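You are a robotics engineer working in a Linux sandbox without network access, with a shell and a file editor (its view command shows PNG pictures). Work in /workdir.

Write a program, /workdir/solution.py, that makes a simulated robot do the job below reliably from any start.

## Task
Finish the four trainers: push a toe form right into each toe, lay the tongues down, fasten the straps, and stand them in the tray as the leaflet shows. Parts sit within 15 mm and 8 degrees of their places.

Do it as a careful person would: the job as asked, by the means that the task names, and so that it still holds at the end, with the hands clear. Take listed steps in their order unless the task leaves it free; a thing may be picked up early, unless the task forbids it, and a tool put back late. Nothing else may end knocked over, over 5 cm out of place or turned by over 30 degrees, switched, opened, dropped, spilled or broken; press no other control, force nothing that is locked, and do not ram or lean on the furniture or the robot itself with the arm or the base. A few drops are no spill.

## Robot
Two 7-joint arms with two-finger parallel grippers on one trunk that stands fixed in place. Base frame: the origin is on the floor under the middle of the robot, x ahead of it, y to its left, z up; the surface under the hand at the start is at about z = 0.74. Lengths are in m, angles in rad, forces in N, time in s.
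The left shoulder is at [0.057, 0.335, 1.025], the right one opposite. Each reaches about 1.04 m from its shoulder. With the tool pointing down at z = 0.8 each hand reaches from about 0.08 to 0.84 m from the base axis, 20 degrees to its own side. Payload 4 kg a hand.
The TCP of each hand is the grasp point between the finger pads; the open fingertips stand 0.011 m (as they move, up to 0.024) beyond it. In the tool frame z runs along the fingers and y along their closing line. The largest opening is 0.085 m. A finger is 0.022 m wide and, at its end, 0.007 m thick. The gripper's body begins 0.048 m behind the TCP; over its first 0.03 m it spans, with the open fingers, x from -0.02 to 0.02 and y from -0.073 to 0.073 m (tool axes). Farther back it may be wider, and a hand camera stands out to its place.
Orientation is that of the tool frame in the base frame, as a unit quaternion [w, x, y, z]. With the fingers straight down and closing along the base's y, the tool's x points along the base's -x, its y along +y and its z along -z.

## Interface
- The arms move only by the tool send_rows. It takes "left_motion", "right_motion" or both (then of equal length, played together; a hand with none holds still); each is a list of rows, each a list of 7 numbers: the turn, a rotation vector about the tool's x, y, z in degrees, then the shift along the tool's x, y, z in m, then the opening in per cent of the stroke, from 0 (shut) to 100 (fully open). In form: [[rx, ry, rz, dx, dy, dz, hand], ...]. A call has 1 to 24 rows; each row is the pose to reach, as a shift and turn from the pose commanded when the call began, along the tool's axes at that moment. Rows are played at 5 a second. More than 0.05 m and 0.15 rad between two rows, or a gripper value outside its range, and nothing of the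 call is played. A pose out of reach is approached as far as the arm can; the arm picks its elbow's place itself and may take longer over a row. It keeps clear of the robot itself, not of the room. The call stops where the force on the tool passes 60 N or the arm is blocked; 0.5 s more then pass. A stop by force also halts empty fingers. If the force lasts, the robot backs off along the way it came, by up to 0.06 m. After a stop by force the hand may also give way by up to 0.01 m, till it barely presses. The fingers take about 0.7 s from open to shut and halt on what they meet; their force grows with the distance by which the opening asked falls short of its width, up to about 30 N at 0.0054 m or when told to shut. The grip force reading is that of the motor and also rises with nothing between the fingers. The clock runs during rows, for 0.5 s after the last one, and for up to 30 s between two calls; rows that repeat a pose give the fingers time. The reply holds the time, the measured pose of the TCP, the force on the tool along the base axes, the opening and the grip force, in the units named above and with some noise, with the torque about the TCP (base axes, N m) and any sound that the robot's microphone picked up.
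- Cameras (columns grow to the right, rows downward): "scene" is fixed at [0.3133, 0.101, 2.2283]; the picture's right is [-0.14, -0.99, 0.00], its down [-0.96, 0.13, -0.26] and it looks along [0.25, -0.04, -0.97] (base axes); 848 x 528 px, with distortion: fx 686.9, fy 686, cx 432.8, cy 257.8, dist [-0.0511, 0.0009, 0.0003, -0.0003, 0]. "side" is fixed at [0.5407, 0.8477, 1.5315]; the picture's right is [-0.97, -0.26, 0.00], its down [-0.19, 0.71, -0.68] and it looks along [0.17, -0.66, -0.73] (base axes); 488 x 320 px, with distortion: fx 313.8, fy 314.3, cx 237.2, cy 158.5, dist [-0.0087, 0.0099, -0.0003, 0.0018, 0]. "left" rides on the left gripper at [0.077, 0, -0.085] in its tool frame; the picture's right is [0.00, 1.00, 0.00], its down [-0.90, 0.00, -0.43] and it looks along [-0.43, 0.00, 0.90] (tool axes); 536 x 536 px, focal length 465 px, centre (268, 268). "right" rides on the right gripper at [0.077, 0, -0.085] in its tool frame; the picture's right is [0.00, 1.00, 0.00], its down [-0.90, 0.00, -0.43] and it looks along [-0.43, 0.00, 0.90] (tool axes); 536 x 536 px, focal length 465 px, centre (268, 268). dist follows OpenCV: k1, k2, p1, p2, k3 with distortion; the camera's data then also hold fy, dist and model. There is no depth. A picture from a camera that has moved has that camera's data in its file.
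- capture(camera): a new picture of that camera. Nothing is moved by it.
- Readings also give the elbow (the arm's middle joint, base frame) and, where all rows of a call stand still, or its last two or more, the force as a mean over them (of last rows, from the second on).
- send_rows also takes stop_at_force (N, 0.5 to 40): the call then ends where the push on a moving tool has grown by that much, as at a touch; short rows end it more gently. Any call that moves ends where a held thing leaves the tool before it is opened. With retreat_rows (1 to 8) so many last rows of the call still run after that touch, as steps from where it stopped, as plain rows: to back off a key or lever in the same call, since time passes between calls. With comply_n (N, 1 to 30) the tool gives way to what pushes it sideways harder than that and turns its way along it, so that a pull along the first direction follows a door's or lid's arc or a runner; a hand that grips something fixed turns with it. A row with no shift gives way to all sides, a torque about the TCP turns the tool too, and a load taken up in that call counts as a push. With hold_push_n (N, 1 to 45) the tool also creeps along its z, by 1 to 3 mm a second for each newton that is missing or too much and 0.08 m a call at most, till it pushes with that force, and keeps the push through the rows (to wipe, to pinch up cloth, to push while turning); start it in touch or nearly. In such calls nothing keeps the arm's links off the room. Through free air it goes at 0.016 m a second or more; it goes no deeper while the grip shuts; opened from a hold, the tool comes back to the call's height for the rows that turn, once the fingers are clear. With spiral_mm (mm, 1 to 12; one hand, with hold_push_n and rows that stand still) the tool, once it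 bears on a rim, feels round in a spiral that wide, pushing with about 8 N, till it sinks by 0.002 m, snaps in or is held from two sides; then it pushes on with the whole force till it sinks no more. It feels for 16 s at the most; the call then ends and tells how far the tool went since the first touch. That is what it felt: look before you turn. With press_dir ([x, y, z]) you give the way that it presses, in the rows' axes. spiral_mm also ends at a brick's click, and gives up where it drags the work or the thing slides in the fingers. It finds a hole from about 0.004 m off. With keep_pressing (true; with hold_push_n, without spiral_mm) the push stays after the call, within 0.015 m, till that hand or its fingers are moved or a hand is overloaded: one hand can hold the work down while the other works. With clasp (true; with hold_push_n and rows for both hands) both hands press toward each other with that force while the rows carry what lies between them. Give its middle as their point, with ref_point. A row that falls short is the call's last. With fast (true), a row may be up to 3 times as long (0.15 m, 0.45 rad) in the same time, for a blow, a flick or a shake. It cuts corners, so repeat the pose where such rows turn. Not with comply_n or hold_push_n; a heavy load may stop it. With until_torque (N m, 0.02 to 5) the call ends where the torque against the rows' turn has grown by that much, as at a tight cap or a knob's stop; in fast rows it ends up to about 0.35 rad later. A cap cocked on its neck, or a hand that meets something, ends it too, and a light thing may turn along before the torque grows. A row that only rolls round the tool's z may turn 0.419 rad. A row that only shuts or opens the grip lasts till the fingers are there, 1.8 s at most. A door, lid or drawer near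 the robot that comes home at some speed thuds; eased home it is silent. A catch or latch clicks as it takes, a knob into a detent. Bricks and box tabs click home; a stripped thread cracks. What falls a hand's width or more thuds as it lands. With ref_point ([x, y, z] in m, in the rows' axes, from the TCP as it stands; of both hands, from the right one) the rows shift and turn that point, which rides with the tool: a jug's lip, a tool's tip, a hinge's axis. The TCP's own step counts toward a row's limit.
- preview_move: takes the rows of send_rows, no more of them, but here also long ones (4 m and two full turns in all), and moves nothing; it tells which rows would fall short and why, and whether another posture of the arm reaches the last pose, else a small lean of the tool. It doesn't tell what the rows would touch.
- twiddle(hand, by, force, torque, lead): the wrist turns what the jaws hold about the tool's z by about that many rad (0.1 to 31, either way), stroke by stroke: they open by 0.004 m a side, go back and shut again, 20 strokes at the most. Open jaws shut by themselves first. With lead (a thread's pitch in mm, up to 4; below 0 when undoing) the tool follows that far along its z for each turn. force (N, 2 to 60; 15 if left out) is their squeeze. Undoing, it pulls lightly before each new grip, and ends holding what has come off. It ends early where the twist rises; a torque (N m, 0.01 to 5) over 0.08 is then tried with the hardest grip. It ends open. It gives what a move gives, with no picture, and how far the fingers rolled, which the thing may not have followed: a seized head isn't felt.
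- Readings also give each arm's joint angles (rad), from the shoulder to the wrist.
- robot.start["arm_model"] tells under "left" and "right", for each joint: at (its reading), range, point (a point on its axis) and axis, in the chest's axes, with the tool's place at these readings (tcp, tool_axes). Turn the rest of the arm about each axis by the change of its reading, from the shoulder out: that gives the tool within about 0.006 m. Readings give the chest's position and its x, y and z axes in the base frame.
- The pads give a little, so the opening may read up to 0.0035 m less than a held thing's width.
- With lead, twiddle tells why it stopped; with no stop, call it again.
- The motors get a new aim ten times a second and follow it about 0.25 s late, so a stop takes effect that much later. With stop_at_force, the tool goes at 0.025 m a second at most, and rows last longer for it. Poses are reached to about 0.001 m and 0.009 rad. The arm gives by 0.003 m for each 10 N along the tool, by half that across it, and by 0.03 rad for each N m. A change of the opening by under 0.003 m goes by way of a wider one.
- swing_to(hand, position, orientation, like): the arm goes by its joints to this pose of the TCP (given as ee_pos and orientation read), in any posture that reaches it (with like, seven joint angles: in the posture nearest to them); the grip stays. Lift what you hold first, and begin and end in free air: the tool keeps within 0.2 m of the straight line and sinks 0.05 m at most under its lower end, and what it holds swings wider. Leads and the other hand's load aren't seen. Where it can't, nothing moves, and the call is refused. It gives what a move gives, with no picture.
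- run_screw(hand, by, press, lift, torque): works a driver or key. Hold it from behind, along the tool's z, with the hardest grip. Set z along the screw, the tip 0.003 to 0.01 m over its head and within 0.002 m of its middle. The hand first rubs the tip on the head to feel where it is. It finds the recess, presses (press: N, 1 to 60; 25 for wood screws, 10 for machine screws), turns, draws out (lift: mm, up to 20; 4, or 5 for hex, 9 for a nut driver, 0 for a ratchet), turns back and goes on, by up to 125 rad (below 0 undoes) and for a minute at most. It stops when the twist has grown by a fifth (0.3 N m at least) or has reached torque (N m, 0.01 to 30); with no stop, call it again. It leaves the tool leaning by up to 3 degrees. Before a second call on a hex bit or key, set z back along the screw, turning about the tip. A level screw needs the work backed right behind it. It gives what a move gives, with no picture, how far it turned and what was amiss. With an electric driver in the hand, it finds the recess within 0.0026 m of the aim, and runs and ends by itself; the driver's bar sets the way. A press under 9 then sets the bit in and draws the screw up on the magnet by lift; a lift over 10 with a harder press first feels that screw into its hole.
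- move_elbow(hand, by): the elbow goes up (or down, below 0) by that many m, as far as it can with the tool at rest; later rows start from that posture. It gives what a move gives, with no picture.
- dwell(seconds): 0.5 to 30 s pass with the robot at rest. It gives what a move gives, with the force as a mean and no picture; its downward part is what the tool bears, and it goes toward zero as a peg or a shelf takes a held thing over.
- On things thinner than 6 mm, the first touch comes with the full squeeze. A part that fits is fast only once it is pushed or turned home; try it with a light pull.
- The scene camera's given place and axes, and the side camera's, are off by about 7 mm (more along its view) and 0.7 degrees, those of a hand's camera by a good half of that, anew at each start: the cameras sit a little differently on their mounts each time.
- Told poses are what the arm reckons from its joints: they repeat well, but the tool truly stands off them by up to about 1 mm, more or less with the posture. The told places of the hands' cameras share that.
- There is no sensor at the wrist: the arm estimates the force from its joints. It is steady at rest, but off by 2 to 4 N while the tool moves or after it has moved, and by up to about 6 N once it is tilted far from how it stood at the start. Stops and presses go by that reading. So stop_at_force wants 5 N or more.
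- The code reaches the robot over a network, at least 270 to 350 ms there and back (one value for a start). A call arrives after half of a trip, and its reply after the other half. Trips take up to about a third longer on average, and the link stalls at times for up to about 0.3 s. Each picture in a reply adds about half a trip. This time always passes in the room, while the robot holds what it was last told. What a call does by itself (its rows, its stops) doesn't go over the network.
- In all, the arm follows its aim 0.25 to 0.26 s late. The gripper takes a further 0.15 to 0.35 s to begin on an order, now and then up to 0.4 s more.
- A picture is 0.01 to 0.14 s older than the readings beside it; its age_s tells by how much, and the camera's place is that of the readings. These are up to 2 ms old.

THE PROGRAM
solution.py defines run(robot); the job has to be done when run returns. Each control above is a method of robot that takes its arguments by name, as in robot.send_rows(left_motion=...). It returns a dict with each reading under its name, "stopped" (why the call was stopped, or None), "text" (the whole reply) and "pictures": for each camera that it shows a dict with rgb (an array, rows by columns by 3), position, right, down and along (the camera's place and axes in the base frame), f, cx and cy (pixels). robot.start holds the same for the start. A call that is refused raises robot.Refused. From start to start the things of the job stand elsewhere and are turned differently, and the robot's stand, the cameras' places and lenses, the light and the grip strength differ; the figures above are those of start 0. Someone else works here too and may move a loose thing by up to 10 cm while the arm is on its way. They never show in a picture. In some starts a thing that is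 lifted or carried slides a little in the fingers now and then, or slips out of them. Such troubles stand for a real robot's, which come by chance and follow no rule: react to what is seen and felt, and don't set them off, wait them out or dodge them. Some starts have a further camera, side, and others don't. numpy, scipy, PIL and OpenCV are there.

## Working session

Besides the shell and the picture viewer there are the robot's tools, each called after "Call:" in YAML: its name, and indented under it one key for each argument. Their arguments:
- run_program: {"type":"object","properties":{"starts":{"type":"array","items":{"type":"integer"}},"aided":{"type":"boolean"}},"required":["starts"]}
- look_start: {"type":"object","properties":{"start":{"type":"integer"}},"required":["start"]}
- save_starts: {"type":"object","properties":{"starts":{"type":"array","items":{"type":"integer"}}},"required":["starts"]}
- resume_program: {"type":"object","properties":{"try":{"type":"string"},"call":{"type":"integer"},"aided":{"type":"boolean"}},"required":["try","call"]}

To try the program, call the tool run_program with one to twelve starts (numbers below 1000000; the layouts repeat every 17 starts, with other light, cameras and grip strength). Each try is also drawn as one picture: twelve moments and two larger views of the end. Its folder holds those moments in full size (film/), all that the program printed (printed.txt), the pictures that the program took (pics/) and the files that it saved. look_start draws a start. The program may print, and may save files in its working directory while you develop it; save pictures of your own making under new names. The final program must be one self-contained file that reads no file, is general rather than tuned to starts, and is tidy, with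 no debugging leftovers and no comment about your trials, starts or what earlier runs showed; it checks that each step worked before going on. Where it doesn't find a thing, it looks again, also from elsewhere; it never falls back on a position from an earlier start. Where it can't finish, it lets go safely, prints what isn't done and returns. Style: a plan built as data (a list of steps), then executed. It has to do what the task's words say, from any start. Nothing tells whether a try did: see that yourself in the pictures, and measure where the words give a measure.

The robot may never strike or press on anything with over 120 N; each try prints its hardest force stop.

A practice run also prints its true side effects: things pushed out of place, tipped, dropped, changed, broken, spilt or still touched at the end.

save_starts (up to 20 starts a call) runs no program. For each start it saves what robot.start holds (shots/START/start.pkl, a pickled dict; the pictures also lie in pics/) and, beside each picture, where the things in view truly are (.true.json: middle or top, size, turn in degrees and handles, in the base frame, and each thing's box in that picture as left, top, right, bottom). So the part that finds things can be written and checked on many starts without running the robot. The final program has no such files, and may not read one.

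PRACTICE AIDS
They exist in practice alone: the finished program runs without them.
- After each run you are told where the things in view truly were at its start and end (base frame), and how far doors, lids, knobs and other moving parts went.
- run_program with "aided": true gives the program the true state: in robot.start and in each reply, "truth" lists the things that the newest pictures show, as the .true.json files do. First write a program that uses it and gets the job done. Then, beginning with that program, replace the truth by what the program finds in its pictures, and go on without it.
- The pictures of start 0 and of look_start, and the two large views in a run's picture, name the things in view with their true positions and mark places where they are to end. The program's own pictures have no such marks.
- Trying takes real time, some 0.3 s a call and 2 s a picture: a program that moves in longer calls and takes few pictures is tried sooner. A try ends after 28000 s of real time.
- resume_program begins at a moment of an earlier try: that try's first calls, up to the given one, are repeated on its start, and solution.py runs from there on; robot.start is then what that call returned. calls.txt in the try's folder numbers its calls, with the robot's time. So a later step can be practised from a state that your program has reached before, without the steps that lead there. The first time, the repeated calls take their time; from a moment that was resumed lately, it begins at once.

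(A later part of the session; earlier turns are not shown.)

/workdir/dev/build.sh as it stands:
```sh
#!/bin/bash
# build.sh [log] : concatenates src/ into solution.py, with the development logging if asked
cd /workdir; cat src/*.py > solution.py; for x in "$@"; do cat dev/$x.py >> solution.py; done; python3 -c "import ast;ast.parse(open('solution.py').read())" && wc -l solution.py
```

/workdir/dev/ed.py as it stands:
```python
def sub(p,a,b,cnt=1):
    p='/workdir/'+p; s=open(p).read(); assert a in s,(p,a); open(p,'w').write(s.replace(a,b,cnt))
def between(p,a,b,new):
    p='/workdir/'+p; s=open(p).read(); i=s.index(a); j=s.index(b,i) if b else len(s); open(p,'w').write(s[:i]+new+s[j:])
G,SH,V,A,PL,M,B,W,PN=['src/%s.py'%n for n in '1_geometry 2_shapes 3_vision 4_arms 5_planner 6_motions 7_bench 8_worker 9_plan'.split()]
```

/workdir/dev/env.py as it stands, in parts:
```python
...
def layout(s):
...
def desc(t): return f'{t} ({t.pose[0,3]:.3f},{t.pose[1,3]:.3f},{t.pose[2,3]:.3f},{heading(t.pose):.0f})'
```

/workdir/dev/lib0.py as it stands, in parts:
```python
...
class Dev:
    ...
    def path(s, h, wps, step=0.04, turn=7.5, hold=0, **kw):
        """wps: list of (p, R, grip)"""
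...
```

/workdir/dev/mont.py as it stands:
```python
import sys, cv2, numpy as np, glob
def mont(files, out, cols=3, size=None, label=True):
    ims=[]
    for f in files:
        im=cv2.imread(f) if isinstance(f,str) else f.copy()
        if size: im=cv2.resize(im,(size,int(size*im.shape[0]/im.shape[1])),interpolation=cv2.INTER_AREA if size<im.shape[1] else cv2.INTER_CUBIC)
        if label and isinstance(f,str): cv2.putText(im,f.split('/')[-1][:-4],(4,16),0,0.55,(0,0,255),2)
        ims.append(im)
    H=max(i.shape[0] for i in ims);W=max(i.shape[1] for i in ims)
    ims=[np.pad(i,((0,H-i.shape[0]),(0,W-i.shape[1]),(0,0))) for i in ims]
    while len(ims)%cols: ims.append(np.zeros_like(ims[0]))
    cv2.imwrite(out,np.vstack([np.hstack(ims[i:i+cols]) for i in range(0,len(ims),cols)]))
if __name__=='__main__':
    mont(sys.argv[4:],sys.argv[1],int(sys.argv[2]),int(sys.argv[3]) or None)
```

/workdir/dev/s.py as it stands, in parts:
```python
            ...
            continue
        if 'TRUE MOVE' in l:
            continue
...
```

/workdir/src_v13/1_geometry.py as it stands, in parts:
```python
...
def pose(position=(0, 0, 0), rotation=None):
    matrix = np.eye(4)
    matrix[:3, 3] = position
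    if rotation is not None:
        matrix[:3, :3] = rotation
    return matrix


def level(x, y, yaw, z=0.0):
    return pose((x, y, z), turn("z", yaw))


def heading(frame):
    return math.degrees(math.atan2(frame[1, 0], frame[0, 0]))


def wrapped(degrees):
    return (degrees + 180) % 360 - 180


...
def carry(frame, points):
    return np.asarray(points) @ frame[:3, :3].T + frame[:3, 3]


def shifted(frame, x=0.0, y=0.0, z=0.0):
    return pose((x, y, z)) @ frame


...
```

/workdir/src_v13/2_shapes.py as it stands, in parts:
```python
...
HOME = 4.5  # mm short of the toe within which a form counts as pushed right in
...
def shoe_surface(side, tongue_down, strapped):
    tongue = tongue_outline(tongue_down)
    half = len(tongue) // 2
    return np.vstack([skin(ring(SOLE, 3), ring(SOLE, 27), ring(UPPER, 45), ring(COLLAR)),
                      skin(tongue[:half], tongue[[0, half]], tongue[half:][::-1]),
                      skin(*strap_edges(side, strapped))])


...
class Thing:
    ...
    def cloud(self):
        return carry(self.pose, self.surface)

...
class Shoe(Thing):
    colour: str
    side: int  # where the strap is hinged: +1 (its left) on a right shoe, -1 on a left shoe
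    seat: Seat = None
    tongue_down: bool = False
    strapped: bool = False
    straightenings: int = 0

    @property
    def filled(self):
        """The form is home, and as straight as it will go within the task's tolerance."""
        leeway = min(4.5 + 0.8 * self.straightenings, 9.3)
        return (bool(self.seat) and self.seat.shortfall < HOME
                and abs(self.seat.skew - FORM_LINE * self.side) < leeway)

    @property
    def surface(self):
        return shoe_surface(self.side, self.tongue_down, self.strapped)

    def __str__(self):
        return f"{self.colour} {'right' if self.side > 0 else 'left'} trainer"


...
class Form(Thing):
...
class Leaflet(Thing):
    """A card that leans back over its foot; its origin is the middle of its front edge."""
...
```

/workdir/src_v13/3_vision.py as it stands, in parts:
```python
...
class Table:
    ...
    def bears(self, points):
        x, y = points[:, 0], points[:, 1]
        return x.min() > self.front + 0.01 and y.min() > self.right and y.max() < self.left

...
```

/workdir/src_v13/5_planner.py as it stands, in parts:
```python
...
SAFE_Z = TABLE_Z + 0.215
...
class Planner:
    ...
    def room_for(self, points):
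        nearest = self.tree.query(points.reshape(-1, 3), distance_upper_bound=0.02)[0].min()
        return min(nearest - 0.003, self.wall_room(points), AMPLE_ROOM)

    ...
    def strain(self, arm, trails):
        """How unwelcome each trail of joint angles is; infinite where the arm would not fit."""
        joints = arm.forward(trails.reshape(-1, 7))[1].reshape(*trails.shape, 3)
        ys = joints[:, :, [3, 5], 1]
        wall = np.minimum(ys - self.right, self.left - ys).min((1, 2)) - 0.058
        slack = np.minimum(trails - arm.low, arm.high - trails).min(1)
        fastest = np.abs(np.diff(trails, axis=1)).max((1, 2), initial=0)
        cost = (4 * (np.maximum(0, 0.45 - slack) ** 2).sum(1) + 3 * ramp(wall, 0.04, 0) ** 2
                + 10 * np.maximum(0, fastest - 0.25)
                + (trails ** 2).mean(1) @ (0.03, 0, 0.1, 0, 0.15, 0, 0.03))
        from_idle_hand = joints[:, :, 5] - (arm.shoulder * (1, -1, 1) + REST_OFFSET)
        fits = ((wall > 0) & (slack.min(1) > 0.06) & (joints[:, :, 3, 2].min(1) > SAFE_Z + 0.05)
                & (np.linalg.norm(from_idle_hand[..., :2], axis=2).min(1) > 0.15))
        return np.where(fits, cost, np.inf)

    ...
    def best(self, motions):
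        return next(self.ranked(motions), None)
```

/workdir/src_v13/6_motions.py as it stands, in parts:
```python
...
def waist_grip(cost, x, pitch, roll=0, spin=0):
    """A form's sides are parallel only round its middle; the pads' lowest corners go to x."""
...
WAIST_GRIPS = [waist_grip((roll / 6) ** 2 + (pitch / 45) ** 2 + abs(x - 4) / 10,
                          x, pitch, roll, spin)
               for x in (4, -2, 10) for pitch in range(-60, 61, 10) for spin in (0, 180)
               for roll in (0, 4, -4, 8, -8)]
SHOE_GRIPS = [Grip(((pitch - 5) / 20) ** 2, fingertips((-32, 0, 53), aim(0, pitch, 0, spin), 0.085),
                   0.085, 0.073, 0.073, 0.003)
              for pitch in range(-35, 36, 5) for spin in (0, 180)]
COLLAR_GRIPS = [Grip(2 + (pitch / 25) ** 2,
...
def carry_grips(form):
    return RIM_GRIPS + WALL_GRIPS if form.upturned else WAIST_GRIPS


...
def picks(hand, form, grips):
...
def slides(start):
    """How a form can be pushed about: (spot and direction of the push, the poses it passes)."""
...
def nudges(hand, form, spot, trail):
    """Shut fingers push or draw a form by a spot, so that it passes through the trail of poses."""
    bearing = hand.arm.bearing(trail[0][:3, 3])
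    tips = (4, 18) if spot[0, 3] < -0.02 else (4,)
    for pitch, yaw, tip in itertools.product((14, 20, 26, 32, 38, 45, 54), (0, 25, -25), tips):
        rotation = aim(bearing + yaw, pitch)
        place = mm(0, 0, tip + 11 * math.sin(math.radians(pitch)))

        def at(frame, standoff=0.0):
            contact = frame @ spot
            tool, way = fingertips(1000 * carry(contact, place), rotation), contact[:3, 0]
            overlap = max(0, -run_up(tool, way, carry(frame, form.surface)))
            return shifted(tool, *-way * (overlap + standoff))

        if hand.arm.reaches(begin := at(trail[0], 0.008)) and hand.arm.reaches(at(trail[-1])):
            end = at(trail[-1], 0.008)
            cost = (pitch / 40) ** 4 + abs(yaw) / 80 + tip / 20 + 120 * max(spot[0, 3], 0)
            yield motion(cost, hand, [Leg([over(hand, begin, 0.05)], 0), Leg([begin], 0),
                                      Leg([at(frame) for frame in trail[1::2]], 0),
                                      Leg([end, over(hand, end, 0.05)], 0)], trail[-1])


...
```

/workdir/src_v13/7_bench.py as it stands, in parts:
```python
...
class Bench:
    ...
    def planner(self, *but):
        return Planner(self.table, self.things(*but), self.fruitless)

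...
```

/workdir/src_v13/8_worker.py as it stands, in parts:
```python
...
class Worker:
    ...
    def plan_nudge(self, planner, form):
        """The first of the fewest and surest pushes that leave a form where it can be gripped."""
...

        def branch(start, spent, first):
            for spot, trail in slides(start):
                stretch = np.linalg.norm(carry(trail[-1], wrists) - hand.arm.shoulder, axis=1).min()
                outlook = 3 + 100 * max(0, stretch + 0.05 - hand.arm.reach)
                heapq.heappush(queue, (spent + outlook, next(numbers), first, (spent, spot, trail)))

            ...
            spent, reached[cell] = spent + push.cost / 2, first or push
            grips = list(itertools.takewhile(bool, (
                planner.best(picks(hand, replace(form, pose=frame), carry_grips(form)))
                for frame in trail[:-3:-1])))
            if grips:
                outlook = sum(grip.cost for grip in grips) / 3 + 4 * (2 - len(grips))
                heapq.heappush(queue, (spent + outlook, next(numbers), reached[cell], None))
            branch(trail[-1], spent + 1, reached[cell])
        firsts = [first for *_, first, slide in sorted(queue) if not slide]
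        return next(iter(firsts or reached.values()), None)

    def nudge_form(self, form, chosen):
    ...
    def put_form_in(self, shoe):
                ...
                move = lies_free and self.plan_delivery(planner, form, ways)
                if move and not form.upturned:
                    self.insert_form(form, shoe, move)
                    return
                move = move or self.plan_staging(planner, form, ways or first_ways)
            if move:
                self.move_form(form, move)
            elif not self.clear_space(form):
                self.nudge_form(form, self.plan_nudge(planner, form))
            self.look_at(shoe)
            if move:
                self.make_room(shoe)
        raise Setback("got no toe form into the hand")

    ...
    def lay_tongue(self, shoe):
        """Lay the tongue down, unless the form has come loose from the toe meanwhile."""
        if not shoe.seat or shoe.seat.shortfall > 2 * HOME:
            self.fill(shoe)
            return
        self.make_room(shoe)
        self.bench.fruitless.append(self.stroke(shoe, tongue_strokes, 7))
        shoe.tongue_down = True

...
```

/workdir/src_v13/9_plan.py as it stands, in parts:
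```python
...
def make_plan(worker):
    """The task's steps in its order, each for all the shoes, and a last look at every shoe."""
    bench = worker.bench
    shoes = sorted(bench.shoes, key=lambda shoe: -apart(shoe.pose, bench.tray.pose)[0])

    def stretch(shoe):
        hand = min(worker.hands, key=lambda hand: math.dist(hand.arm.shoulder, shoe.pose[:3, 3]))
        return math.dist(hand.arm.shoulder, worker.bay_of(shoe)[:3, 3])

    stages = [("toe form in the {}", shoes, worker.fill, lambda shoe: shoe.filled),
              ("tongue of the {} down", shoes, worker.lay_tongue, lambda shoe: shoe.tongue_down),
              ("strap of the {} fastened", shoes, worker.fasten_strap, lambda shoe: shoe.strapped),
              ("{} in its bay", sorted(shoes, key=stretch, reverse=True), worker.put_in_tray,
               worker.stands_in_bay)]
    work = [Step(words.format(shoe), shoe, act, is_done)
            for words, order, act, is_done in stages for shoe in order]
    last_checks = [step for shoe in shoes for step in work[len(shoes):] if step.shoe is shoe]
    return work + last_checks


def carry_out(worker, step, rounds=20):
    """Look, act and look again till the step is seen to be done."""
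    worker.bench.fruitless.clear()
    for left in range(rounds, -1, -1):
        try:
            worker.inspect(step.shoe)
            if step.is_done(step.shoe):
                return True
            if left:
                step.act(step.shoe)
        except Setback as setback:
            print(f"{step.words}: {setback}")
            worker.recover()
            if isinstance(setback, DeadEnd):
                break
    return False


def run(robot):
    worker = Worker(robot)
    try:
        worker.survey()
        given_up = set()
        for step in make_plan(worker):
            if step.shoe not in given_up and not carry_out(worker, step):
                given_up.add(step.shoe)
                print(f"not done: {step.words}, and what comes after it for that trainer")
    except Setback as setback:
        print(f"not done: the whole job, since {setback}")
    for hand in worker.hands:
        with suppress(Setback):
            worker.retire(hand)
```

```bash
cd /workdir && dev/d.sh 045_start100 474 500 | cut -c1-220; grep -n "def form_seat" -A75 src/3_vision.py
```

```text
#474 t1149 travel:1730 r [ 0.641 -0.211 0.966] g85.3 F[-0.9, -0.6, -1.4]
#475 t1151 move_shoe:2207 r [ 0.641 -0.211 0.865] g85.3 F[0.5, -0.5, 0.2] | green right err(0.3,1.6,-0.1) T/S [-0.0, -0.0] form [50 1 43] t1 y-3
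#477 t1155 move_shoe:2209 r [ 0.64 -0.212 0.804] g85.3 F[0.4, -0.3, -0.9] | green right err(0.3,1.6,-0.1) T/S [-0.0, -0.0] form [50 1 43] t1 y-3
#478 t1157 move_shoe:2210 r [ 0.641 -0.212 0.805] g73.2 F[0.3, -3.2, 1.2] | green right err(0.3,-0.4,0.9) T/S [-0.0, -0.0] form [51 2 43] t1 y-2
#479 t1159 move_shoe:2213 r [ 0.641 -0.211 0.855] g62.5 F[0.3, 0.0, -0.3] inhand [-22 5 -51] dtilt -0 dyaw -5 | green right err(21.3,-8.4,4.9) T/S [-0.0, -0.0] form [44 3 43] t0 y-3
#480 t1160 recover:1884 r [ 0.641 -0.21 0.858] g12.7 F[-1.2, -0.8, 2.2] inhand [-23 -0 -55] dtilt -0 dyaw -4 | green right err(21.3,-3.4,3.9) T/S [0.1, -0.0] form [44 3 43] t0 y-3
#481 t1162 put_back:1877 r [ 0.641 -0.21 0.858] g12.7 F[-0.8, -0.4, 1.2] inhand [-23 -0 -55] dtilt -0 dyaw -4 | green right err(22.3,-3.4,3.9) T/S [0.1, -0.0] form [45 4 43] t0 y-3
#482 t1164 let_go:1863 r [ 0.641 -0.21 0.858] g85.3 F[0.5, 0.0, -1.5] | green right err(21.3,-3.4,2.9) T/S [0.6, -0.0] form [44 3 43] t0 y-4
#483 t1166 rise:1725 r [ 0.642 -0.211 0.966] g85.3 F[-0.1, -0.5, -2.2]
#484 t1169 travel:1730 r [ 0.578 -0.214 1.177] g85.3 F[-1.9, -1.3, 0.2]
#486 t1173 travel:1730 r [ 0.556 -0.205 1.016] g85.3 F[-0.5, 0.0, -0.9]
#488 t1177 travel:1730 r [ 0.44 -0.33 1.095] g85.3 F[-0.1, 0.0, -0.2]
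#489 t1180 travel:1730 l [0.541 0.077 1.177] g85.3 F[0.4, 2.5, -2.0]
#491 t1184 travel:1730 l [ 0.595 -0.181 0.969] g85.3 F[1.3, 0.2, -0.9]
#492 t1186 move_shoe:2207 l [ 0.615 -0.204 0.864] g85.3 F[2.2, -0.8, -2.4] | green right err(-0.6,1.7,-0.9) T/S [0.6, -0.0] form [44 3 43] t0 y-4
#494 t1190 move_shoe:2209 l [ 0.616 -0.204 0.803] g85.3 F[2.1, 0.5, 0.6] | green right err(-0.6,1.7,-0.9) T/S [0.6, -0.0] form [44 3 43] t0 y-4
#495 t1193 move_shoe:2210 l [ 0.616 -0.204 0.804] g73.2 F[1.9, -1.4, 0.5] | green right err(-0.6,-1.3,0.1) T/S [0.6, -0.0] form [44 3 43] t0 y-3
#496 t1194 move_shoe:2213 l [ 0.616 -0.203 0.854] g73.2 F[2.7, 0.0, -4.6] inhand [ 1 1 -1] dtilt -0 dyaw -0 | green right err(-0.6,-1.3,0.1) z0.789 tilt0 T/S [0.6, -0.0] form [44 3 92] t0 y-3
#497 t1200 move_shoe:2213 l [0.675 0.194 0.854] g72.7 F[0.6, 0.2, -1.9] inhand [ 2 1 -2] dtilt 4 dyaw 0 | green right err(10.4,-393.3,152.1) z0.780 tilt4 T/S [0.5, -0.0] form [43 4 88] t3 y-3
#498 t1202 move_shoe:2213 l [0.675 0.232 0.844] g72.7 F[0.3, -0.1, -0.6] inhand [ 2 1 -1] dtilt 4 dyaw 0 | green right err(12.4,-443.3,171.1) z0.771 tilt4 T/S [0.4, -0.0] form [43 3 79] t3 y-3
#499 t1204 move_shoe:2215 l [0.675 0.232 0.809] g72.7 F[2.0, -2.9, 3.3] inhand [2 0 0] dtilt -0 dyaw -1 | green right err(12.4,-443.3,172.1) z0.745 tilt0 T/S [0.4, -0.0] form [44 4 48] t0 y-2
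#500 t1206 let_go:1863 l [0.675 0.232 0.809] g85.3 F[1.3, 0.0, 2.7] | green right err(12.4,-443.3,172.1) z0.745 tilt0 T/S [0.4, -0.0] form [44 4 48] t0 y-2
453:def form_seat(picture, shoe):
454-    """How the form sits in a shoe, told by its sticker; None if only the plain insole shows."""
455-    def brightness(points):
456-        return picture.sample(picture.bright, carry(shoe.pose, points))[0]
457-
458-    def find_disc(places, radius, by_collar=False):
459-        """The likeliest bright disc in the dark; it may touch the tongue ahead, or a collar."""
460-        places = places.reshape(-1, 3)
461-        inside, outside = (ramp(brightness(places[:, None] + disc(0, 0, size)), 0.35, 0.6)
462-                           for size in (0.8 * radius, 1.3 * radius))
463-        outside = np.sort(outside)[:, :9] if by_collar else outside[:, 2:-1]
464-        contrasts = inside.mean(1) - outside.mean(1)
465-        return places[contrasts.argmax()], contrasts.max()
466-
467-    def tail_offset():
468-        frames = [level(*sticker[:2] + mm(x, y / 2), yaw, sticker[2])
469-                  for x in range(-2, 3) for y in range(-4, 5) for yaw in range(-18, 19, 2)]
470-        shade = np.log(np.minimum(picture.bright, 0.6))
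471-        holes = np.array([carry(shoe.pose @ frame, TAIL_HOLES) for frame in frames])
472-        shades = picture.sample(shade - cv2.GaussianBlur(shade, (0, 0), 3.5), holes)[0]
473-        return 1000 * carry(frames[shades.mean(1).argmin()], mm(-26, 0, 0))[1]
474-
475-    if roughness(brightness(lattice(range(-30, 12), range(-9, 10), 50)), 4) < 0.023:
476-        return None
477-    heel_label_shows = find_disc(lattice(range(-67, -53), range(-6, 7), 24), 9.8)[1] >= 0.8
478-    if not heel_label_shows:
479-        (x, y, _), contrast = find_disc(lattice(range(-62, -20), range(-16, 17), 61.5), 8.5, True)
480-        return Seat(19 - 1000 * x, 1300 * y) if contrast > 0.7 else Seat(lie="rolled")
481-    sticker, contrast = find_disc(lattice(range(-52, 25), range(-16, 17), 61.5), 8)
482-    x, y, _ = 1000 * sticker
483-    along = brightness(sticker + lattice(range(-9, 10), range(-5, 6), 0)).max(1)
484-    foreshortened = x < 8 and (along > 0.6 * along.max()).sum() < 10
485-    if contrast > (0.48 if x > 12 else 0.55) and not foreshortened:
486-        return Seat(19 - x, tail_offset() if x > -20 else 1.3 * y)
487-    return Seat(lie="perched" if x < -22 else "standing")
488-
489-
490-def closures(picture, shoe):
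491-    """Whether a shoe's tongue lies down and its strap runs across it, as seen from above."""
492-    def dyed(*lines):
493-        points = carry(shoe.pose, skin(*lines, spacing=0.002))
494-        return picture.sample(picture.classes["dyed"], points[None])[0].mean()
495-
496-    tongue = dyed(*(mm((x, -15, z), (x, 15, z)) for x, z in ((-13, 93), (-23, 99))))
497-    uncovered = dyed(*(mm(*((x, shoe.side * y, z) for y, z in STRAP_SHUT[2:6])) for x in (-3, 7)))
498-    return bool(tongue > 0.4), bool(tongue > 0.4 and uncovered < 0.1)
499-
500-
```

```bash
cd /workdir && nproc && cat dev/planall.sh dev/plantest.py && grep -H -B6 "is not where it was" runs/02[6-9]_*/printed.txt runs/03*/printed.txt runs/04*/printed.txt | grep "TRUE MOVE" | sed -E 's/runs\///; s/\/printed.txt- +//; s/ +/ /g; s/TRUE MOVE//' | awk '!s[substr($1,4,9)]++' | cut -c1-130; grep -l "not where it was" runs/046*/printed.txt runs/040*/printed.txt
```

```text
2
#!/bin/bash
cd /workdir; export OMP_NUM_THREADS=1 OPENBLAS_NUM_THREADS=1
echo ${@:-$(seq 0 16)} | tr ' ' '\n' | xargs -P2 -I{} sh -c 'python3 dev/plantest.py {} 2>&1 | tail -1' | sort -n
import sys; sys.path.insert(0,'/workdir/dev')
from env import *
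c=lambda m: ' - ' if m is None else f'{m.hand.side[0]}{m.cost:.1f}'
def fake(W,o):
    B=W.bench; W.look_at=lambda t:None
    rows=lambda m:len(subdivided(m.legs[2].goals[-1],m.legs[3].goals+m.legs[4].goals,0.04))
    h=lambda m:round(1000*(max(g[2,3] for g in m.legs[3].goals)-m.legs[1].goals[0][2,3]))
    def ins(f,s,m): o.append('I'+c(m)+f'[{rows(m)}r h{h(m)}]'); B.forms.remove(f); s.seat=Seat(0)
    def down(f,m): o.append('D'+c(m)+f'[g{m.purpose[0].cost:.1f} {rows(m)}r h{h(m)}]'); B.forms.remove(f); P=m.legs[5].goals[-1]@inverse(m.purpose[0].tool); B.forms.append(Form(level(*P[:2,3],heading(P@UPTURN if P[2,2]<0.5 else P),0.745),f.upturned and P[2,2]>0.5))
    def nudge(f,m):
        require(m,'nudge'); o.append('N'+c(m)+f'({wrapped(heading(m.purpose)-heading(f.pose)):.0f},{(m.purpose-f.pose)[0,3]*1000:+.0f},{(m.purpose-f.pose)[1,3]*1000:+.0f})'); f.pose=m.purpose
    def mv(sh,m): o.append('M'+c(m)+f'[{m.purpose[0].width*1000:.0f},{apart(sh.pose,m.purpose[1])[0]*1000:.0f},h{(m.legs[3].goals[0][2,3]-m.legs[1].goals[0][2,3])*1000:.0f}]'); sh.pose=m.purpose[1]
    W.insert_form,W.move_form,W.nudge_form,W.move_shoe=ins,down,nudge,mv
if __name__=='__main__':
  for a in sys.argv[1:]:
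    if '@' in a:
        W,B,d=worker_at('028_start'+a.split('@')[0],int(a.split('@')[1])); shoes=B.shoes
    else:
        s=int(a); R,shoes,forms,tray,table=layout(s); W=Worker(R); B=W.bench; B.table,B.shoes,B.forms,B.tray=table,shoes,forms,tray
        B.leaflet=Leaflet(pickle.load(open('/workdir/dev/leaflets.pkl','rb'))[s]); B.leaflet.pose[0,3]=max(B.leaflet.pose[0,3],0.915)
    o=[]; t0=time.process_time(); fake(W,o)
    plan=make_plan(W)
    for st in plan[4-len(B.forms):4]:
      try: W.fill(st.shoe); o.append('|')
      except Setback as e: o.append('FAIL '+str(e)+str([desc(f) for f in B.forms]))
    print(a,' '.join(o),f'{time.process_time()-t0:.0f}s',flush=True)
026_start102#26  toe form1 [0.879 0.346 0.76 ] -> [0.867 0.311 0.76 ] yaw 70.0 tilt 0
026_start120#37  toe form0 [0.903 0.505 0.76 ] -> [0.97 0.511 0.76 ] yaw -26.0 tilt 0
026_start122#108  toe form0 [0.627 0.583 0.795] -> [0.687 0.604 0.783] yaw -72.0 tilt 0
026_start123#383  toe form2 [ 0.921 -0.224 0.76 ] -> [ 0.932 -0.28 0.76 ] yaw -35.0 tilt 0
026_start125#40  toe form1 [0.893 0.297 0.76 ] -> [0.885 0.243 0.76 ] yaw 179.0 tilt 0
026_start126#208  blue left trainer [0.716 0.368 0.793] -> [0.73 0.369 0.793] yaw -86.0 tilt 0
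031_start124#182  toe form2 [ 0.879 -0.202 0.76 ] -> [ 0.959 -0.181 0.76 ] yaw 9.0 tilt 0
034_start129#255  toe form2 [ 0.893 -0.19 0.76 ] -> [ 0.869 -0.247 0.76 ] yaw 3.0 tilt 0
035_start139#240  toe form2 [ 0.851 -0.193 0.76 ] -> [ 0.844 -0.23 0.76 ] yaw 0.0 tilt 0
037_start151#95  toe form1 [0.915 0.379 0.76 ] -> [0.877 0.399 0.76 ] yaw 86.0 tilt 0
037_start152#313  toe form1 [0.883 0.306 0.76 ] -> [0.88 0.249 0.76 ] yaw 171.0 tilt 0
038_start100#95  toe form1 [0.915 0.379 0.76 ] -> [0.96 0.351 0.76 ] yaw 85.0 tilt 0
038_start121#263  toe form1 [0.846 0.326 0.76 ] -> [0.849 0.285 0.76 ] yaw 178.0 tilt 0
038_start131#300  toe form1 [0.843 0.291 0.76 ] -> [0.822 0.357 0.76 ] yaw 179.0 tilt 0
038_start134#96  toe form1 [0.915 0.379 0.76 ] -> [0.881 0.401 0.76 ] yaw 87.0 tilt 0
039_start158#65  toe form2 [ 0.834 -0.31 0.76 ] -> [ 0.843 -0.264 0.76 ] yaw -27.0 tilt 0
runs/046_start169/printed.txt
runs/046_start173/printed.txt
runs/046_start176/printed.txt
runs/040_start159/printed.txt
runs/040_start165/printed.txt
runs/040_start166/printed.txt
```

```bash
cd /workdir/dev && cat > far.py <<'E'
import sys; sys.path.insert(0,'/workdir/dev')
from env import *
from multiprocessing import Pool
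def setup(s):
    R,shoes,forms,tray,table=layout(s); W=Worker(R); B=W.bench; B.table,B.shoes,B.forms,B.tray=table,shoes,forms,tray
    B.leaflet=Leaflet(pickle.load(open('/workdir/dev/leaflets.pkl','rb'))[s]); B.leaflet.pose[0,3]=max(B.leaflet.pose[0,3],0.915)
    return W,B
def cases():
    rng=np.random.default_rng(1); out=[]
    for s in range(17):
        W,B=setup(s)
        for k,f in enumerate(B.forms):
            a0=rng.uniform(0,60)
            for a in np.radians(a0+np.arange(0,360,60)):
                r=rng.uniform(0.035,0.095); P=shifted(f.pose,r*math.cos(a),r*math.sin(a))@level(0,0,rng.uniform(-6,6))
                g=Form(P)
                if B.table.bears(g.cloud()) and B.planner(f).room_for(g.cloud())>0.006: out.append((s,k,P))
    return out
def one(case):
    s,k,P=case; W,B=setup(s); f=B.forms[k]; f.pose=P; o=[]; t0=time.process_time(); ok=False; d=desc(f)
    for n in range(6):
        pl=B.planner(f)
        if pl.best(o_ for h in W.hands for o_ in picks(h,f,carry_grips(f))): ok=True; break
        m=W.plan_nudge(pl,f)
        if not m: break
        T=m.legs[1].goals[0]
        o.append(f'N{m.cost:.1f}p{math.degrees(math.acos(-T[2,2])):.0f}({wrapped(heading(m.purpose)-heading(f.pose)):.0f},{(m.purpose-f.pose)[0,3]*1000:+.0f},{(m.purpose-f.pose)[1,3]*1000:+.0f})'); f.pose=m.purpose
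    return ok,len(o),f'{s}/{k} {d} {" ".join(o)} {"ok" if ok else "FAIL"} {time.process_time()-t0:.0f}s'
if __name__=='__main__':
    C=cases() if len(sys.argv)<2 else pickle.load(open(sys.argv[1],'rb')); print(len(C),flush=True); res=[]
    with Pool(2) as p:
        for c,r in zip(C,p.imap(one,C)):
            res.append(r)
            if not r[0] or r[1]>2 or len(sys.argv)>2: print(r[2],flush=True)
    print(Counter((r[0],r[1]) for r in res))
    if len(sys.argv)<2:
        pickle.dump([c for c,r in zip(C,res) if not r[0] or r[1]>2],open('/workdir/dev/hard.pkl','wb'))
        pickle.dump([c for c,r in zip(C,res) if r[0] and 0<r[1]<=2],open('/workdir/dev/easy.pkl','wb'))
E
export OMP_NUM_THREADS=1 OPENBLAS_NUM_THREADS=1; time timeout 560 python3 far.py > /tmp/far0.txt; cat /tmp/far0.txt | cut -c1-200
```

```text
268
1/1 form (0.877,0.277,0.740,-88) N6.4p20(0,-3,+90) N3.3p26(-30,+27,-11) N0.4p26(-18,+12,-13) ok 5s
1/1 form (0.893,0.178,0.740,-94) N0.8p32(18,-17,-4) N1.2p20(0,+7,-29) N6.6p26(15,+18,+14) ok 8s
1/3 form (1.065,-0.310,0.740,9) N3.5p54(-15,+0,+23) N3.5p54(15,+1,-23) N3.5p54(-15,+0,+23) N3.6p54(15,+1,-23) N3.6p54(-15,+0,+23) N3.6p54(15,+1,-23) FAIL 240s
1/3 form (1.064,-0.387,0.740,17) N3.5p54(15,+10,-20) N4.0p54(15,+15,-17) FAIL 3s
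4/0 form (1.064,0.490,0.740,26) N3.5p54(-18,-2,+17) N3.6p54(15,+7,-22) N3.5p54(-18,-2,+18) N3.5p54(18,+7,-16) N3.6p54(-18,-2,+18) N3.5p54(18,+7,-16) FAIL 72s
5/0 form (1.055,0.556,0.740,10) N3.7p54(15,+8,-22) N3.6p54(-18,-2,+17) N4.2p54(18,+8,-16) N3.7p54(-18,-2,+17) N3.8p54(18,+8,-16) N3.6p54(18,+12,-13) FAIL 36s
6/3 form (1.007,-0.264,0.740,80) N8.4p45(-15,+19,-13) N9.2p54(-15,+15,-17) N4.2p54(-42,-13,+38) ok 1s
6/3 form (1.005,-0.395,0.740,77) N8.4p54(-36,+36,-39) FAIL 13s
6/3 form (1.053,-0.326,0.740,86) N3.8p54(0,+2,+30) N3.7p54(0,+2,+30) FAIL 6s
7/0 form (1.065,0.394,0.740,9) N7.0p54(-18,+3,+17) N4.3p54(15,+1,-23) N6.4p54(15,+7,-22) FAIL 17s
13/2 form (1.052,-0.183,0.740,176) N10.9p54(0,+30,-2) FAIL 3s
16/3 form (1.045,-0.405,0.740,-134) N3.6p54(0,+22,-21) FAIL 1s
Counter({(True, 0): 129, (True, 1): 118, (True, 2): 9, (True, 3): 3, (False, 6): 3, (False, 1): 3, (False, 2): 2, (False, 3): 1})
real	5m25.403s
user	8m19.484s
sys	0m0.513s
```

```bash
cd /workdir/dev && cat ed.py && python3 - <<'E'
from ed import *
sub(M,"""    for pitch, yaw, tip in itertools.product((14, 20, 26, 32, 38, 45, 54), (0, 25, -25), tips):
""","""    leans = [*itertools.product((14, 20, 26, 32, 38, 45), (0, 25, -25)),
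             *itertools.product((54, 60, 65), (0, 10, -10, 25, -25))]
    for (pitch, yaw), tip in itertools.product(leans, tips):
""")
sub(M,"cost = (pitch / 40) ** 4 + abs(yaw) / 80","cost = min((pitch / 40) ** 4, pitch / 16) + abs(yaw) / 80")
sub(M,"""               for roll in (0, 4, -4, 8, -8)]
""","""               for roll in (0, 4, -4, 8, -8)]
FAR_GRIPS = [waist_grip(4 + pitch / 10, 4 - 14 * end, pitch * end)
             for pitch in (60, 65) for end in (1, -1)]
""")
sub(M,"if form.upturned else WAIST_GRIPS","if form.upturned else WAIST_GRIPS + FAR_GRIPS")
sub(PL,"""        fits = ((wall > 0) &""","""        forearm = np.linspace(joints[:, :, 5], joints[:, :, 3], 9)[:5]
        low = forearm[..., 2] < SAFE_Z + 0.01
        clash = np.zeros_like(low)
        clash[low] = np.isfinite(self.tree.query(forearm[low], distance_upper_bound=0.052)[0])
        fits = (~clash.any((0, 2)) & (wall > 0) &""")
import pickle
from env import level
C=pickle.load(open('hard.pkl','rb')); C=C[2:7]+C[8:]+[(16,3,level(1.036,-0.376,-138,0.74))]; pickle.dump(C,open('hard2.pkl','wb'))
E
sed -i 's/for n in range(6):/for n in range(4):/' far.py
export OMP_NUM_THREADS=1 OPENBLAS_NUM_THREADS=1; time timeout 560 python3 far.py hard2.pkl all | cut -c1-200
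```

```text
def sub(p,a,b,cnt=1):
    p='/workdir/'+p; s=open(p).read(); assert a in s,(p,a); open(p,'w').write(s.replace(a,b,cnt))
def between(p,a,b,new):
    p='/workdir/'+p; s=open(p).read(); i=s.index(a); j=s.index(b,i) if b else len(s); open(p,'w').write(s[:i]+new+s[j:])
G,SH,V,A,PL,M,B,W,PN=['src/%s.py'%n for n in '1_geometry 2_shapes 3_vision 4_arms 5_planner 6_motions 7_bench 8_worker 9_plan'.split()]
10
1/3 form (1.065,-0.310,0.740,9)  ok 0s
1/3 form (1.064,-0.387,0.740,17) N5.1p60(-18,+0,+18) ok 1s
4/0 form (1.064,0.490,0.740,26) N4.7p60(-15,-6,+22) ok 1s
5/0 form (1.055,0.556,0.740,10) N3.7p54(15,+8,-22) N4.7p60(-15,-6,+22) N4.8p60(15,+8,-22) N4.7p60(-15,-6,+22) FAIL 229s
6/3 form (1.007,-0.264,0.740,80) N5.1p60(-18,-15,+8) N2.5p45(-18,-12,+13) ok 3s
6/3 form (1.053,-0.326,0.740,86) N5.0p60(18,+17,+4) N10.1p60(0,+7,-29) FAIL 60s
7/0 form (1.065,0.394,0.740,9) N6.9p60(0,+5,-30) FAIL 30s
13/2 form (1.052,-0.183,0.740,176) N7.7p54(15,+8,-22) ok 0s
16/3 form (1.045,-0.405,0.740,-134) N11.0p60(0,+21,+22) N9.9p54(0,+21,+22) FAIL 11s
16/3 form (1.036,-0.376,0.740,-138) N9.9p54(-46,-4,+67) ok 1s
Counter({(True, 1): 4, (False, 2): 2, (True, 0): 1, (False, 4): 1, (True, 2): 1, (False, 1): 1})
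real	4m10.829s
user	5m35.164s
sys	0m0.225s
```

```bash
cd /workdir/dev && sed -n 300,316p ../src/8_worker.py && python3 - <<'E'
from ed import *
sub(M,"0.085, 0.073, 0.073, 0.003)","0.085, 0.073, 0.006, 0.003)")
sub(W,"""        firsts = [first for *_, first, slide in sorted(queue) if not slide]
        return next(iter(firsts or reached.values()), None)
""","""        sure = [first for *_, first, slide in sorted(queue) if not slide]
        harmless = (push for push in reached.values()
                    if overstretch(push.purpose) <= max(0, overstretch(form.pose) - 0.004))
        return next(itertools.chain(sure, harmless), None)
""")
sub(W,"""        def branch(start, spent, first):
            for spot, trail in slides(start):
                stretch = np.linalg.norm(carry(trail[-1], wrists) - hand.arm.shoulder, axis=1).min()
                outlook = 3 + 100 * max(0, stretch + 0.05 - hand.arm.reach)
""","""        def overstretch(frame):
            stretch = np.linalg.norm(carry(frame, wrists) - hand.arm.shoulder, axis=1).min()
            return max(0, stretch + 0.05 - hand.arm.reach)

        def branch(start, spent, first):
            for spot, trail in slides(start):
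                outlook = 3 + 100 * overstretch(trail[-1])
""")
sub(W,"""                self.nudge_form(form, self.plan_nudge(planner, form))
""","""                push = self.plan_nudge(planner, form)
                form.tries += 0 if push else 30
                self.nudge_form(form, push)
""")
sub(PN,'''    """The task's steps in its order, each for all the shoes, and a last look at every shoe."""''',
'''    """The task's steps in its order, each for all the shoes; then all again, shoe by shoe."""''')
sub(PN,"""    stages = [("toe form in the {}", shoes, worker.fill, lambda shoe: shoe.filled),
""","""    stages = [("toe form in the {}", shoes, worker.fill,
               lambda shoe: shoe.filled or shoe.seat and shoe.tongue_down),
""")
sub(PN,"""    last_checks = [step for shoe in shoes for step in work[len(shoes):] if step.shoe is shoe]
    return work + last_checks
""","""    return work + [step for shoe in shoes for step in work if step.shoe is shoe]
""")
between(PN,"        given_up = set()","    except Setback as setback:\n        print(f\"not done: the whole","""        stuck_at = {}
        for step in make_plan(worker):
            if stuck_at.setdefault(step.shoe, step) is step and carry_out(worker, step):
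                del stuck_at[step.shoe]
        for step in stuck_at.values():
            print(f"not done: {step.words}, and what comes after it for that trainer")
""")
E
cd ..; cat src/9_plan.py | sed -n 10,70p
```

```text
                return first
            spent, spot, trail = slide
            cell = (*np.round(trail[-1][:2, 3] / 0.015), round(heading(trail[-1]) / 12))
            if (cell in reached or math.isinf(spent := spent + hindrance(trail))
                    or not (push := planner.best(nudges(hand, form, spot, trail)))):
                continue
            spent, reached[cell] = spent + push.cost / 2, first or push
            grips = list(itertools.takewhile(bool, (
                planner.best(picks(hand, replace(form, pose=frame), carry_grips(form)))
                for frame in trail[:-3:-1])))
            if grips:
                outlook = sum(grip.cost for grip in grips) / 3 + 4 * (2 - len(grips))
                heapq.heappush(queue, (spent + outlook, next(numbers), reached[cell], None))
            branch(trail[-1], spent + 1, reached[cell])
        firsts = [first for *_, first, slide in sorted(queue) if not slide]
        return next(iter(firsts or reached.values()), None)


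def make_plan(worker):
    """The task's steps in its order, each for all the shoes; then all again, shoe by shoe."""
    bench = worker.bench
    shoes = sorted(bench.shoes, key=lambda shoe: -apart(shoe.pose, bench.tray.pose)[0])

    def stretch(shoe):
        hand = min(worker.hands, key=lambda hand: math.dist(hand.arm.shoulder, shoe.pose[:3, 3]))
        return math.dist(hand.arm.shoulder, worker.bay_of(shoe)[:3, 3])

    stages = [("toe form in the {}", shoes, worker.fill,
               lambda shoe: shoe.filled or shoe.seat and shoe.tongue_down),
              ("tongue of the {} down", shoes, worker.lay_tongue, lambda shoe: shoe.tongue_down),
              ("strap of the {} fastened", shoes, worker.fasten_strap, lambda shoe: shoe.strapped),
              ("{} in its bay", sorted(shoes, key=stretch, reverse=True), worker.put_in_tray,
               worker.stands_in_bay)]
    work = [Step(words.format(shoe), shoe, act, is_done)
            for words, order, act, is_done in stages for shoe in order]
    return work + [step for shoe in shoes for step in work if step.shoe is shoe]


def carry_out(worker, step, rounds=20):
    """Look, act and look again till the step is seen to be done."""
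    worker.bench.fruitless.clear()
    for left in range(rounds, -1, -1):
        try:
            worker.inspect(step.shoe)
            if step.is_done(step.shoe):
                return True
            if left:
                step.act(step.shoe)
        except Setback as setback:
            print(f"{step.words}: {setback}")
            worker.recover()
            if isinstance(setback, DeadEnd):
                break
    return False


def run(robot):
    worker = Worker(robot)
    try:
        worker.survey()
        stuck_at = {}
        for step in make_plan(worker):
            if stuck_at.setdefault(step.shoe, step) is step and carry_out(worker, step):
                del stuck_at[step.shoe]
        for step in stuck_at.values():
            print(f"not done: {step.words}, and what comes after it for that trainer")
    except Setback as setback:
        print(f"not done: the whole job, since {setback}")
    for hand in worker.hands:
        with suppress(Setback):
            worker.retire(hand)
```

```bash
cd /workdir/dev && python3 - <<'E'
from ed import *
sub(PN,"lambda shoe: shoe.filled or shoe.seat and shoe.tongue_down","lambda shoe: shoe.nearly_filled if shoe.tongue_down else shoe.filled")
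sub(SH,"""    @property
    def surface(self):
        return shoe_surface(""","""    @property
    def nearly_filled(self):
        return bool(self.seat) and self.seat.shortfall <= 2 * HOME

    @property
    def surface(self):
        return shoe_surface(""")
sub(W,"if not shoe.seat or shoe.seat.shortfall > 2 * HOME:","if not shoe.nearly_filled:")
E
cd ..; dev/planall.sh | cut -c1-220; dev/build.sh log
```

```text
0 Il8.3[15r h185] | Nr0.4(-15,-22,+5) Nr1.0(54,+39,+33) Dr21.7[g0.8 17r h57] Dl9.1[g0.0 20r h41] Ir7.8[23r h198] | Dl12.4[g0.2 21r h57] Il6.8[17r h198] | Nr0.3(0,-29,+9) Dr7.0[g0.2 9r h57] Ir6.0[18r h198] | 38s
1 Ml1.5[73,40,h8] Dl12.9[g1.2 17r h73] Il6.8[21r h150] | Ir6.3[19r h203] | Nr0.6(-18,-17,+5) Nr0.8(0,+9,+29) Nr7.4(-15,+17,-15) Ir6.4[17r h187] | Nl2.7(30,-26,-13) Dl8.1[g0.8 9r h57] Il7.8[16r h198] | 30s
2 Ir6.4[18r h203] | Dl10.9[g0.4 20r h73] Il7.6[24r h198] | Nr3.6(-40,+65,-36) Ir5.8[17r h203] | Nl1.0(-42,+34,-21) Dl18.6[g0.4 12r h57] Dl9.1[g0.0 20r h41] Il6.6[16r h196] | 26s
3 Dl22.3[g1.2 18r h57] Dl10.5[g0.0 28r h41] Il7.1[20r h173] | Dr16.8[g1.2 21r h73] Ir9.1[23r h182] | Nl0.5(30,-24,-17) Il5.6[17r h187] | Nr0.5(-18,-17,+6) Ir7.1[17r h201] | 23s
4 Dl14.9[g1.7 21r h105] Il6.7[21r h138] | Nr0.8(-30,-26,+14) Dr9.4[g0.4 15r h57] Ir7.3[20r h182] | Nr1.4(0,-15,+26) Dr25.1[g2.2 19r h57] Dr10.3[g0.4 20r h41] Ir7.3[16r h198] | Nl2.1(-30,+26,-13) Dl23.7[g2.6 12r h57] Dl9.
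5 Nr0.4(-30,-26,+14) Dr9.3[g0.4 11r h57] Ir6.1[17r h150] | Il6.3[18r h203] | Nr0.7(0,-59,+38) Dr17.1[g2.0 20r h137] Ir7.6[16r h198] | Nl0.6(18,-17,-6) Nl0.4(0,-28,-10) Dl8.7[g0.9 11r h57] Il7.3[16r h198] | 25s
6 Ml1.5[73,25,h8] Nl2.0(-42,+35,-21) Dl22.7[g1.2 18r h73] Dl10.9[g0.0 20r h41] Il9.7[21r h182] | Ir8.7[16r h185] | Nr3.5(-54,-37,+35) Ir6.3[17r h203] | Nl0.6(18,-17,-5) Nl1.2(0,-29,-9) Dl9.3[g1.2 9r h57] Il6.4[16r h198] 
7 Ir6.8[18r h201] | Dl16.4[g1.7 18r h121] Il7.9[20r h198] | Nr0.7(18,+13,+12) Dr22.0[g0.8 18r h57] Dl9.0[g0.0 20r h41] Ir9.1[16r h214] | Nl2.9(-42,+35,-20) Dl20.8[g1.2 16r h57] Dl10.6[g0.0 22r h41] Il9.7[17r h214] | 30s
8 Dl20.4[g0.4 18r h57] Dl11.5[g0.0 26r h41] Il6.2[22r h138] | Ir5.5[16r h203] | Nl1.9(46,-63,-23) Il6.5[17r h187] | Nr1.3(-18,-17,+6) Nr6.8(0,-24,-66) Ir10.3[17r h201] | 19s
9 Dl17.7[g0.9 23r h73] Il6.5[24r h150] | Nr0.4(54,+39,+33) Dl17.5[g1.8 19r h57] Ir8.3[21r h185] | Nl0.3(30,-27,-10) Il7.1[17r h201] | Nr0.7(42,+36,+18) Dr21.3[g0.4 18r h57] Dl8.5[g0.0 20r h41] Ir6.3[15r h197] | 30s
10 Ml2.1[73,25,h8] Dl21.7[g0.8 19r h73] Dl10.8[g0.0 26r h41] Il6.2[20r h138] | Dr22.4[g0.8 18r h73] Dl10.7[g0.0 24r h41] Ir8.2[23r h198] | Nr0.6(-30,-27,+10) Dr8.8[g0.8 11r h57] Ir6.6[16r h198] | Nl0.6(30,-26,-13) Il11.0
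11 Nr0.4(42,+29,+27) Dr19.7[g0.4 12r h57] Dl9.2[g0.0 20r h41] Ir6.8[19r h172] | Dl12.0[g2.0 12r h57] Il7.8[19r h182] | Nr0.6(30,-27,-11) Ir5.6[18r h203] | Nl0.7(42,-35,-20) Il5.9[17r h187] | 25s
12 Mr6.5[8,60,h0] Nr0.6(42,-33,-23) Ir6.3[16r h201] | Dl16.3[g0.4 24r h73] Il7.3[21r h166] | Nr0.4(30,-28,-9) Dr10.2[g0.2 19r h73] Ir6.5[19r h198] | Nl1.2(30,-27,-11) Il6.9[17r h203] | 27s
13 Dl21.1[g0.4 19r h73] Dl10.9[g0.0 28r h41] Il8.8[22r h182] | Dr21.7[g0.8 15r h73] Dl13.7[g0.2 24r h41] Ir8.4[24r h182] | Nr3.4(-22,-31,+28) Dr16.9[g1.8 20r h153] Ir7.4[15r h198] | Nl2.7(-42,+35,-21) Dl21.4[g1.2 13r h57
14 Dl16.7[g2.4 16r h57] Il7.5[22r h182] | Mr2.8[73,30,h8] Nr0.4(-18,-16,+6) Ir5.0[17r h203] | Nl1.8(30,+9,+28) Dl22.2[g0.8 23r h121] Dl9.3[g0.0 24r h41] Il6.1[17r h198] | Nr3.8(54,+46,+22) Dr21.4[g0.8 16r h57] Dl7.9[g0.0
15 Mr3.8[73,30,h8] Ir5.5[17r h187] | Dl16.0[g0.9 24r h89] Il7.9[17r h143] | Dl21.3[g0.8 22r h57] Dr9.6[g0.0 22r h41] Il8.9[17r h229] | Ir5.2[17r h203] | 26s
16 Nl1.0(18,-4,-17) Il6.9[16r h187] | Nr2.0(-30,-21,+20) Ir7.5[18r h201] | Nr7.5(-46,-6,+67) Dr22.0[g0.8 21r h57] Dl9.6[g0.0 24r h41] Ir8.3[17r h198] | Nl0.5(-42,+31,-25) Dl19.7[g0.8 11r h57] Dl9.7[g0.0 20r h41] Il7.8[18
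2504 solution.py
```

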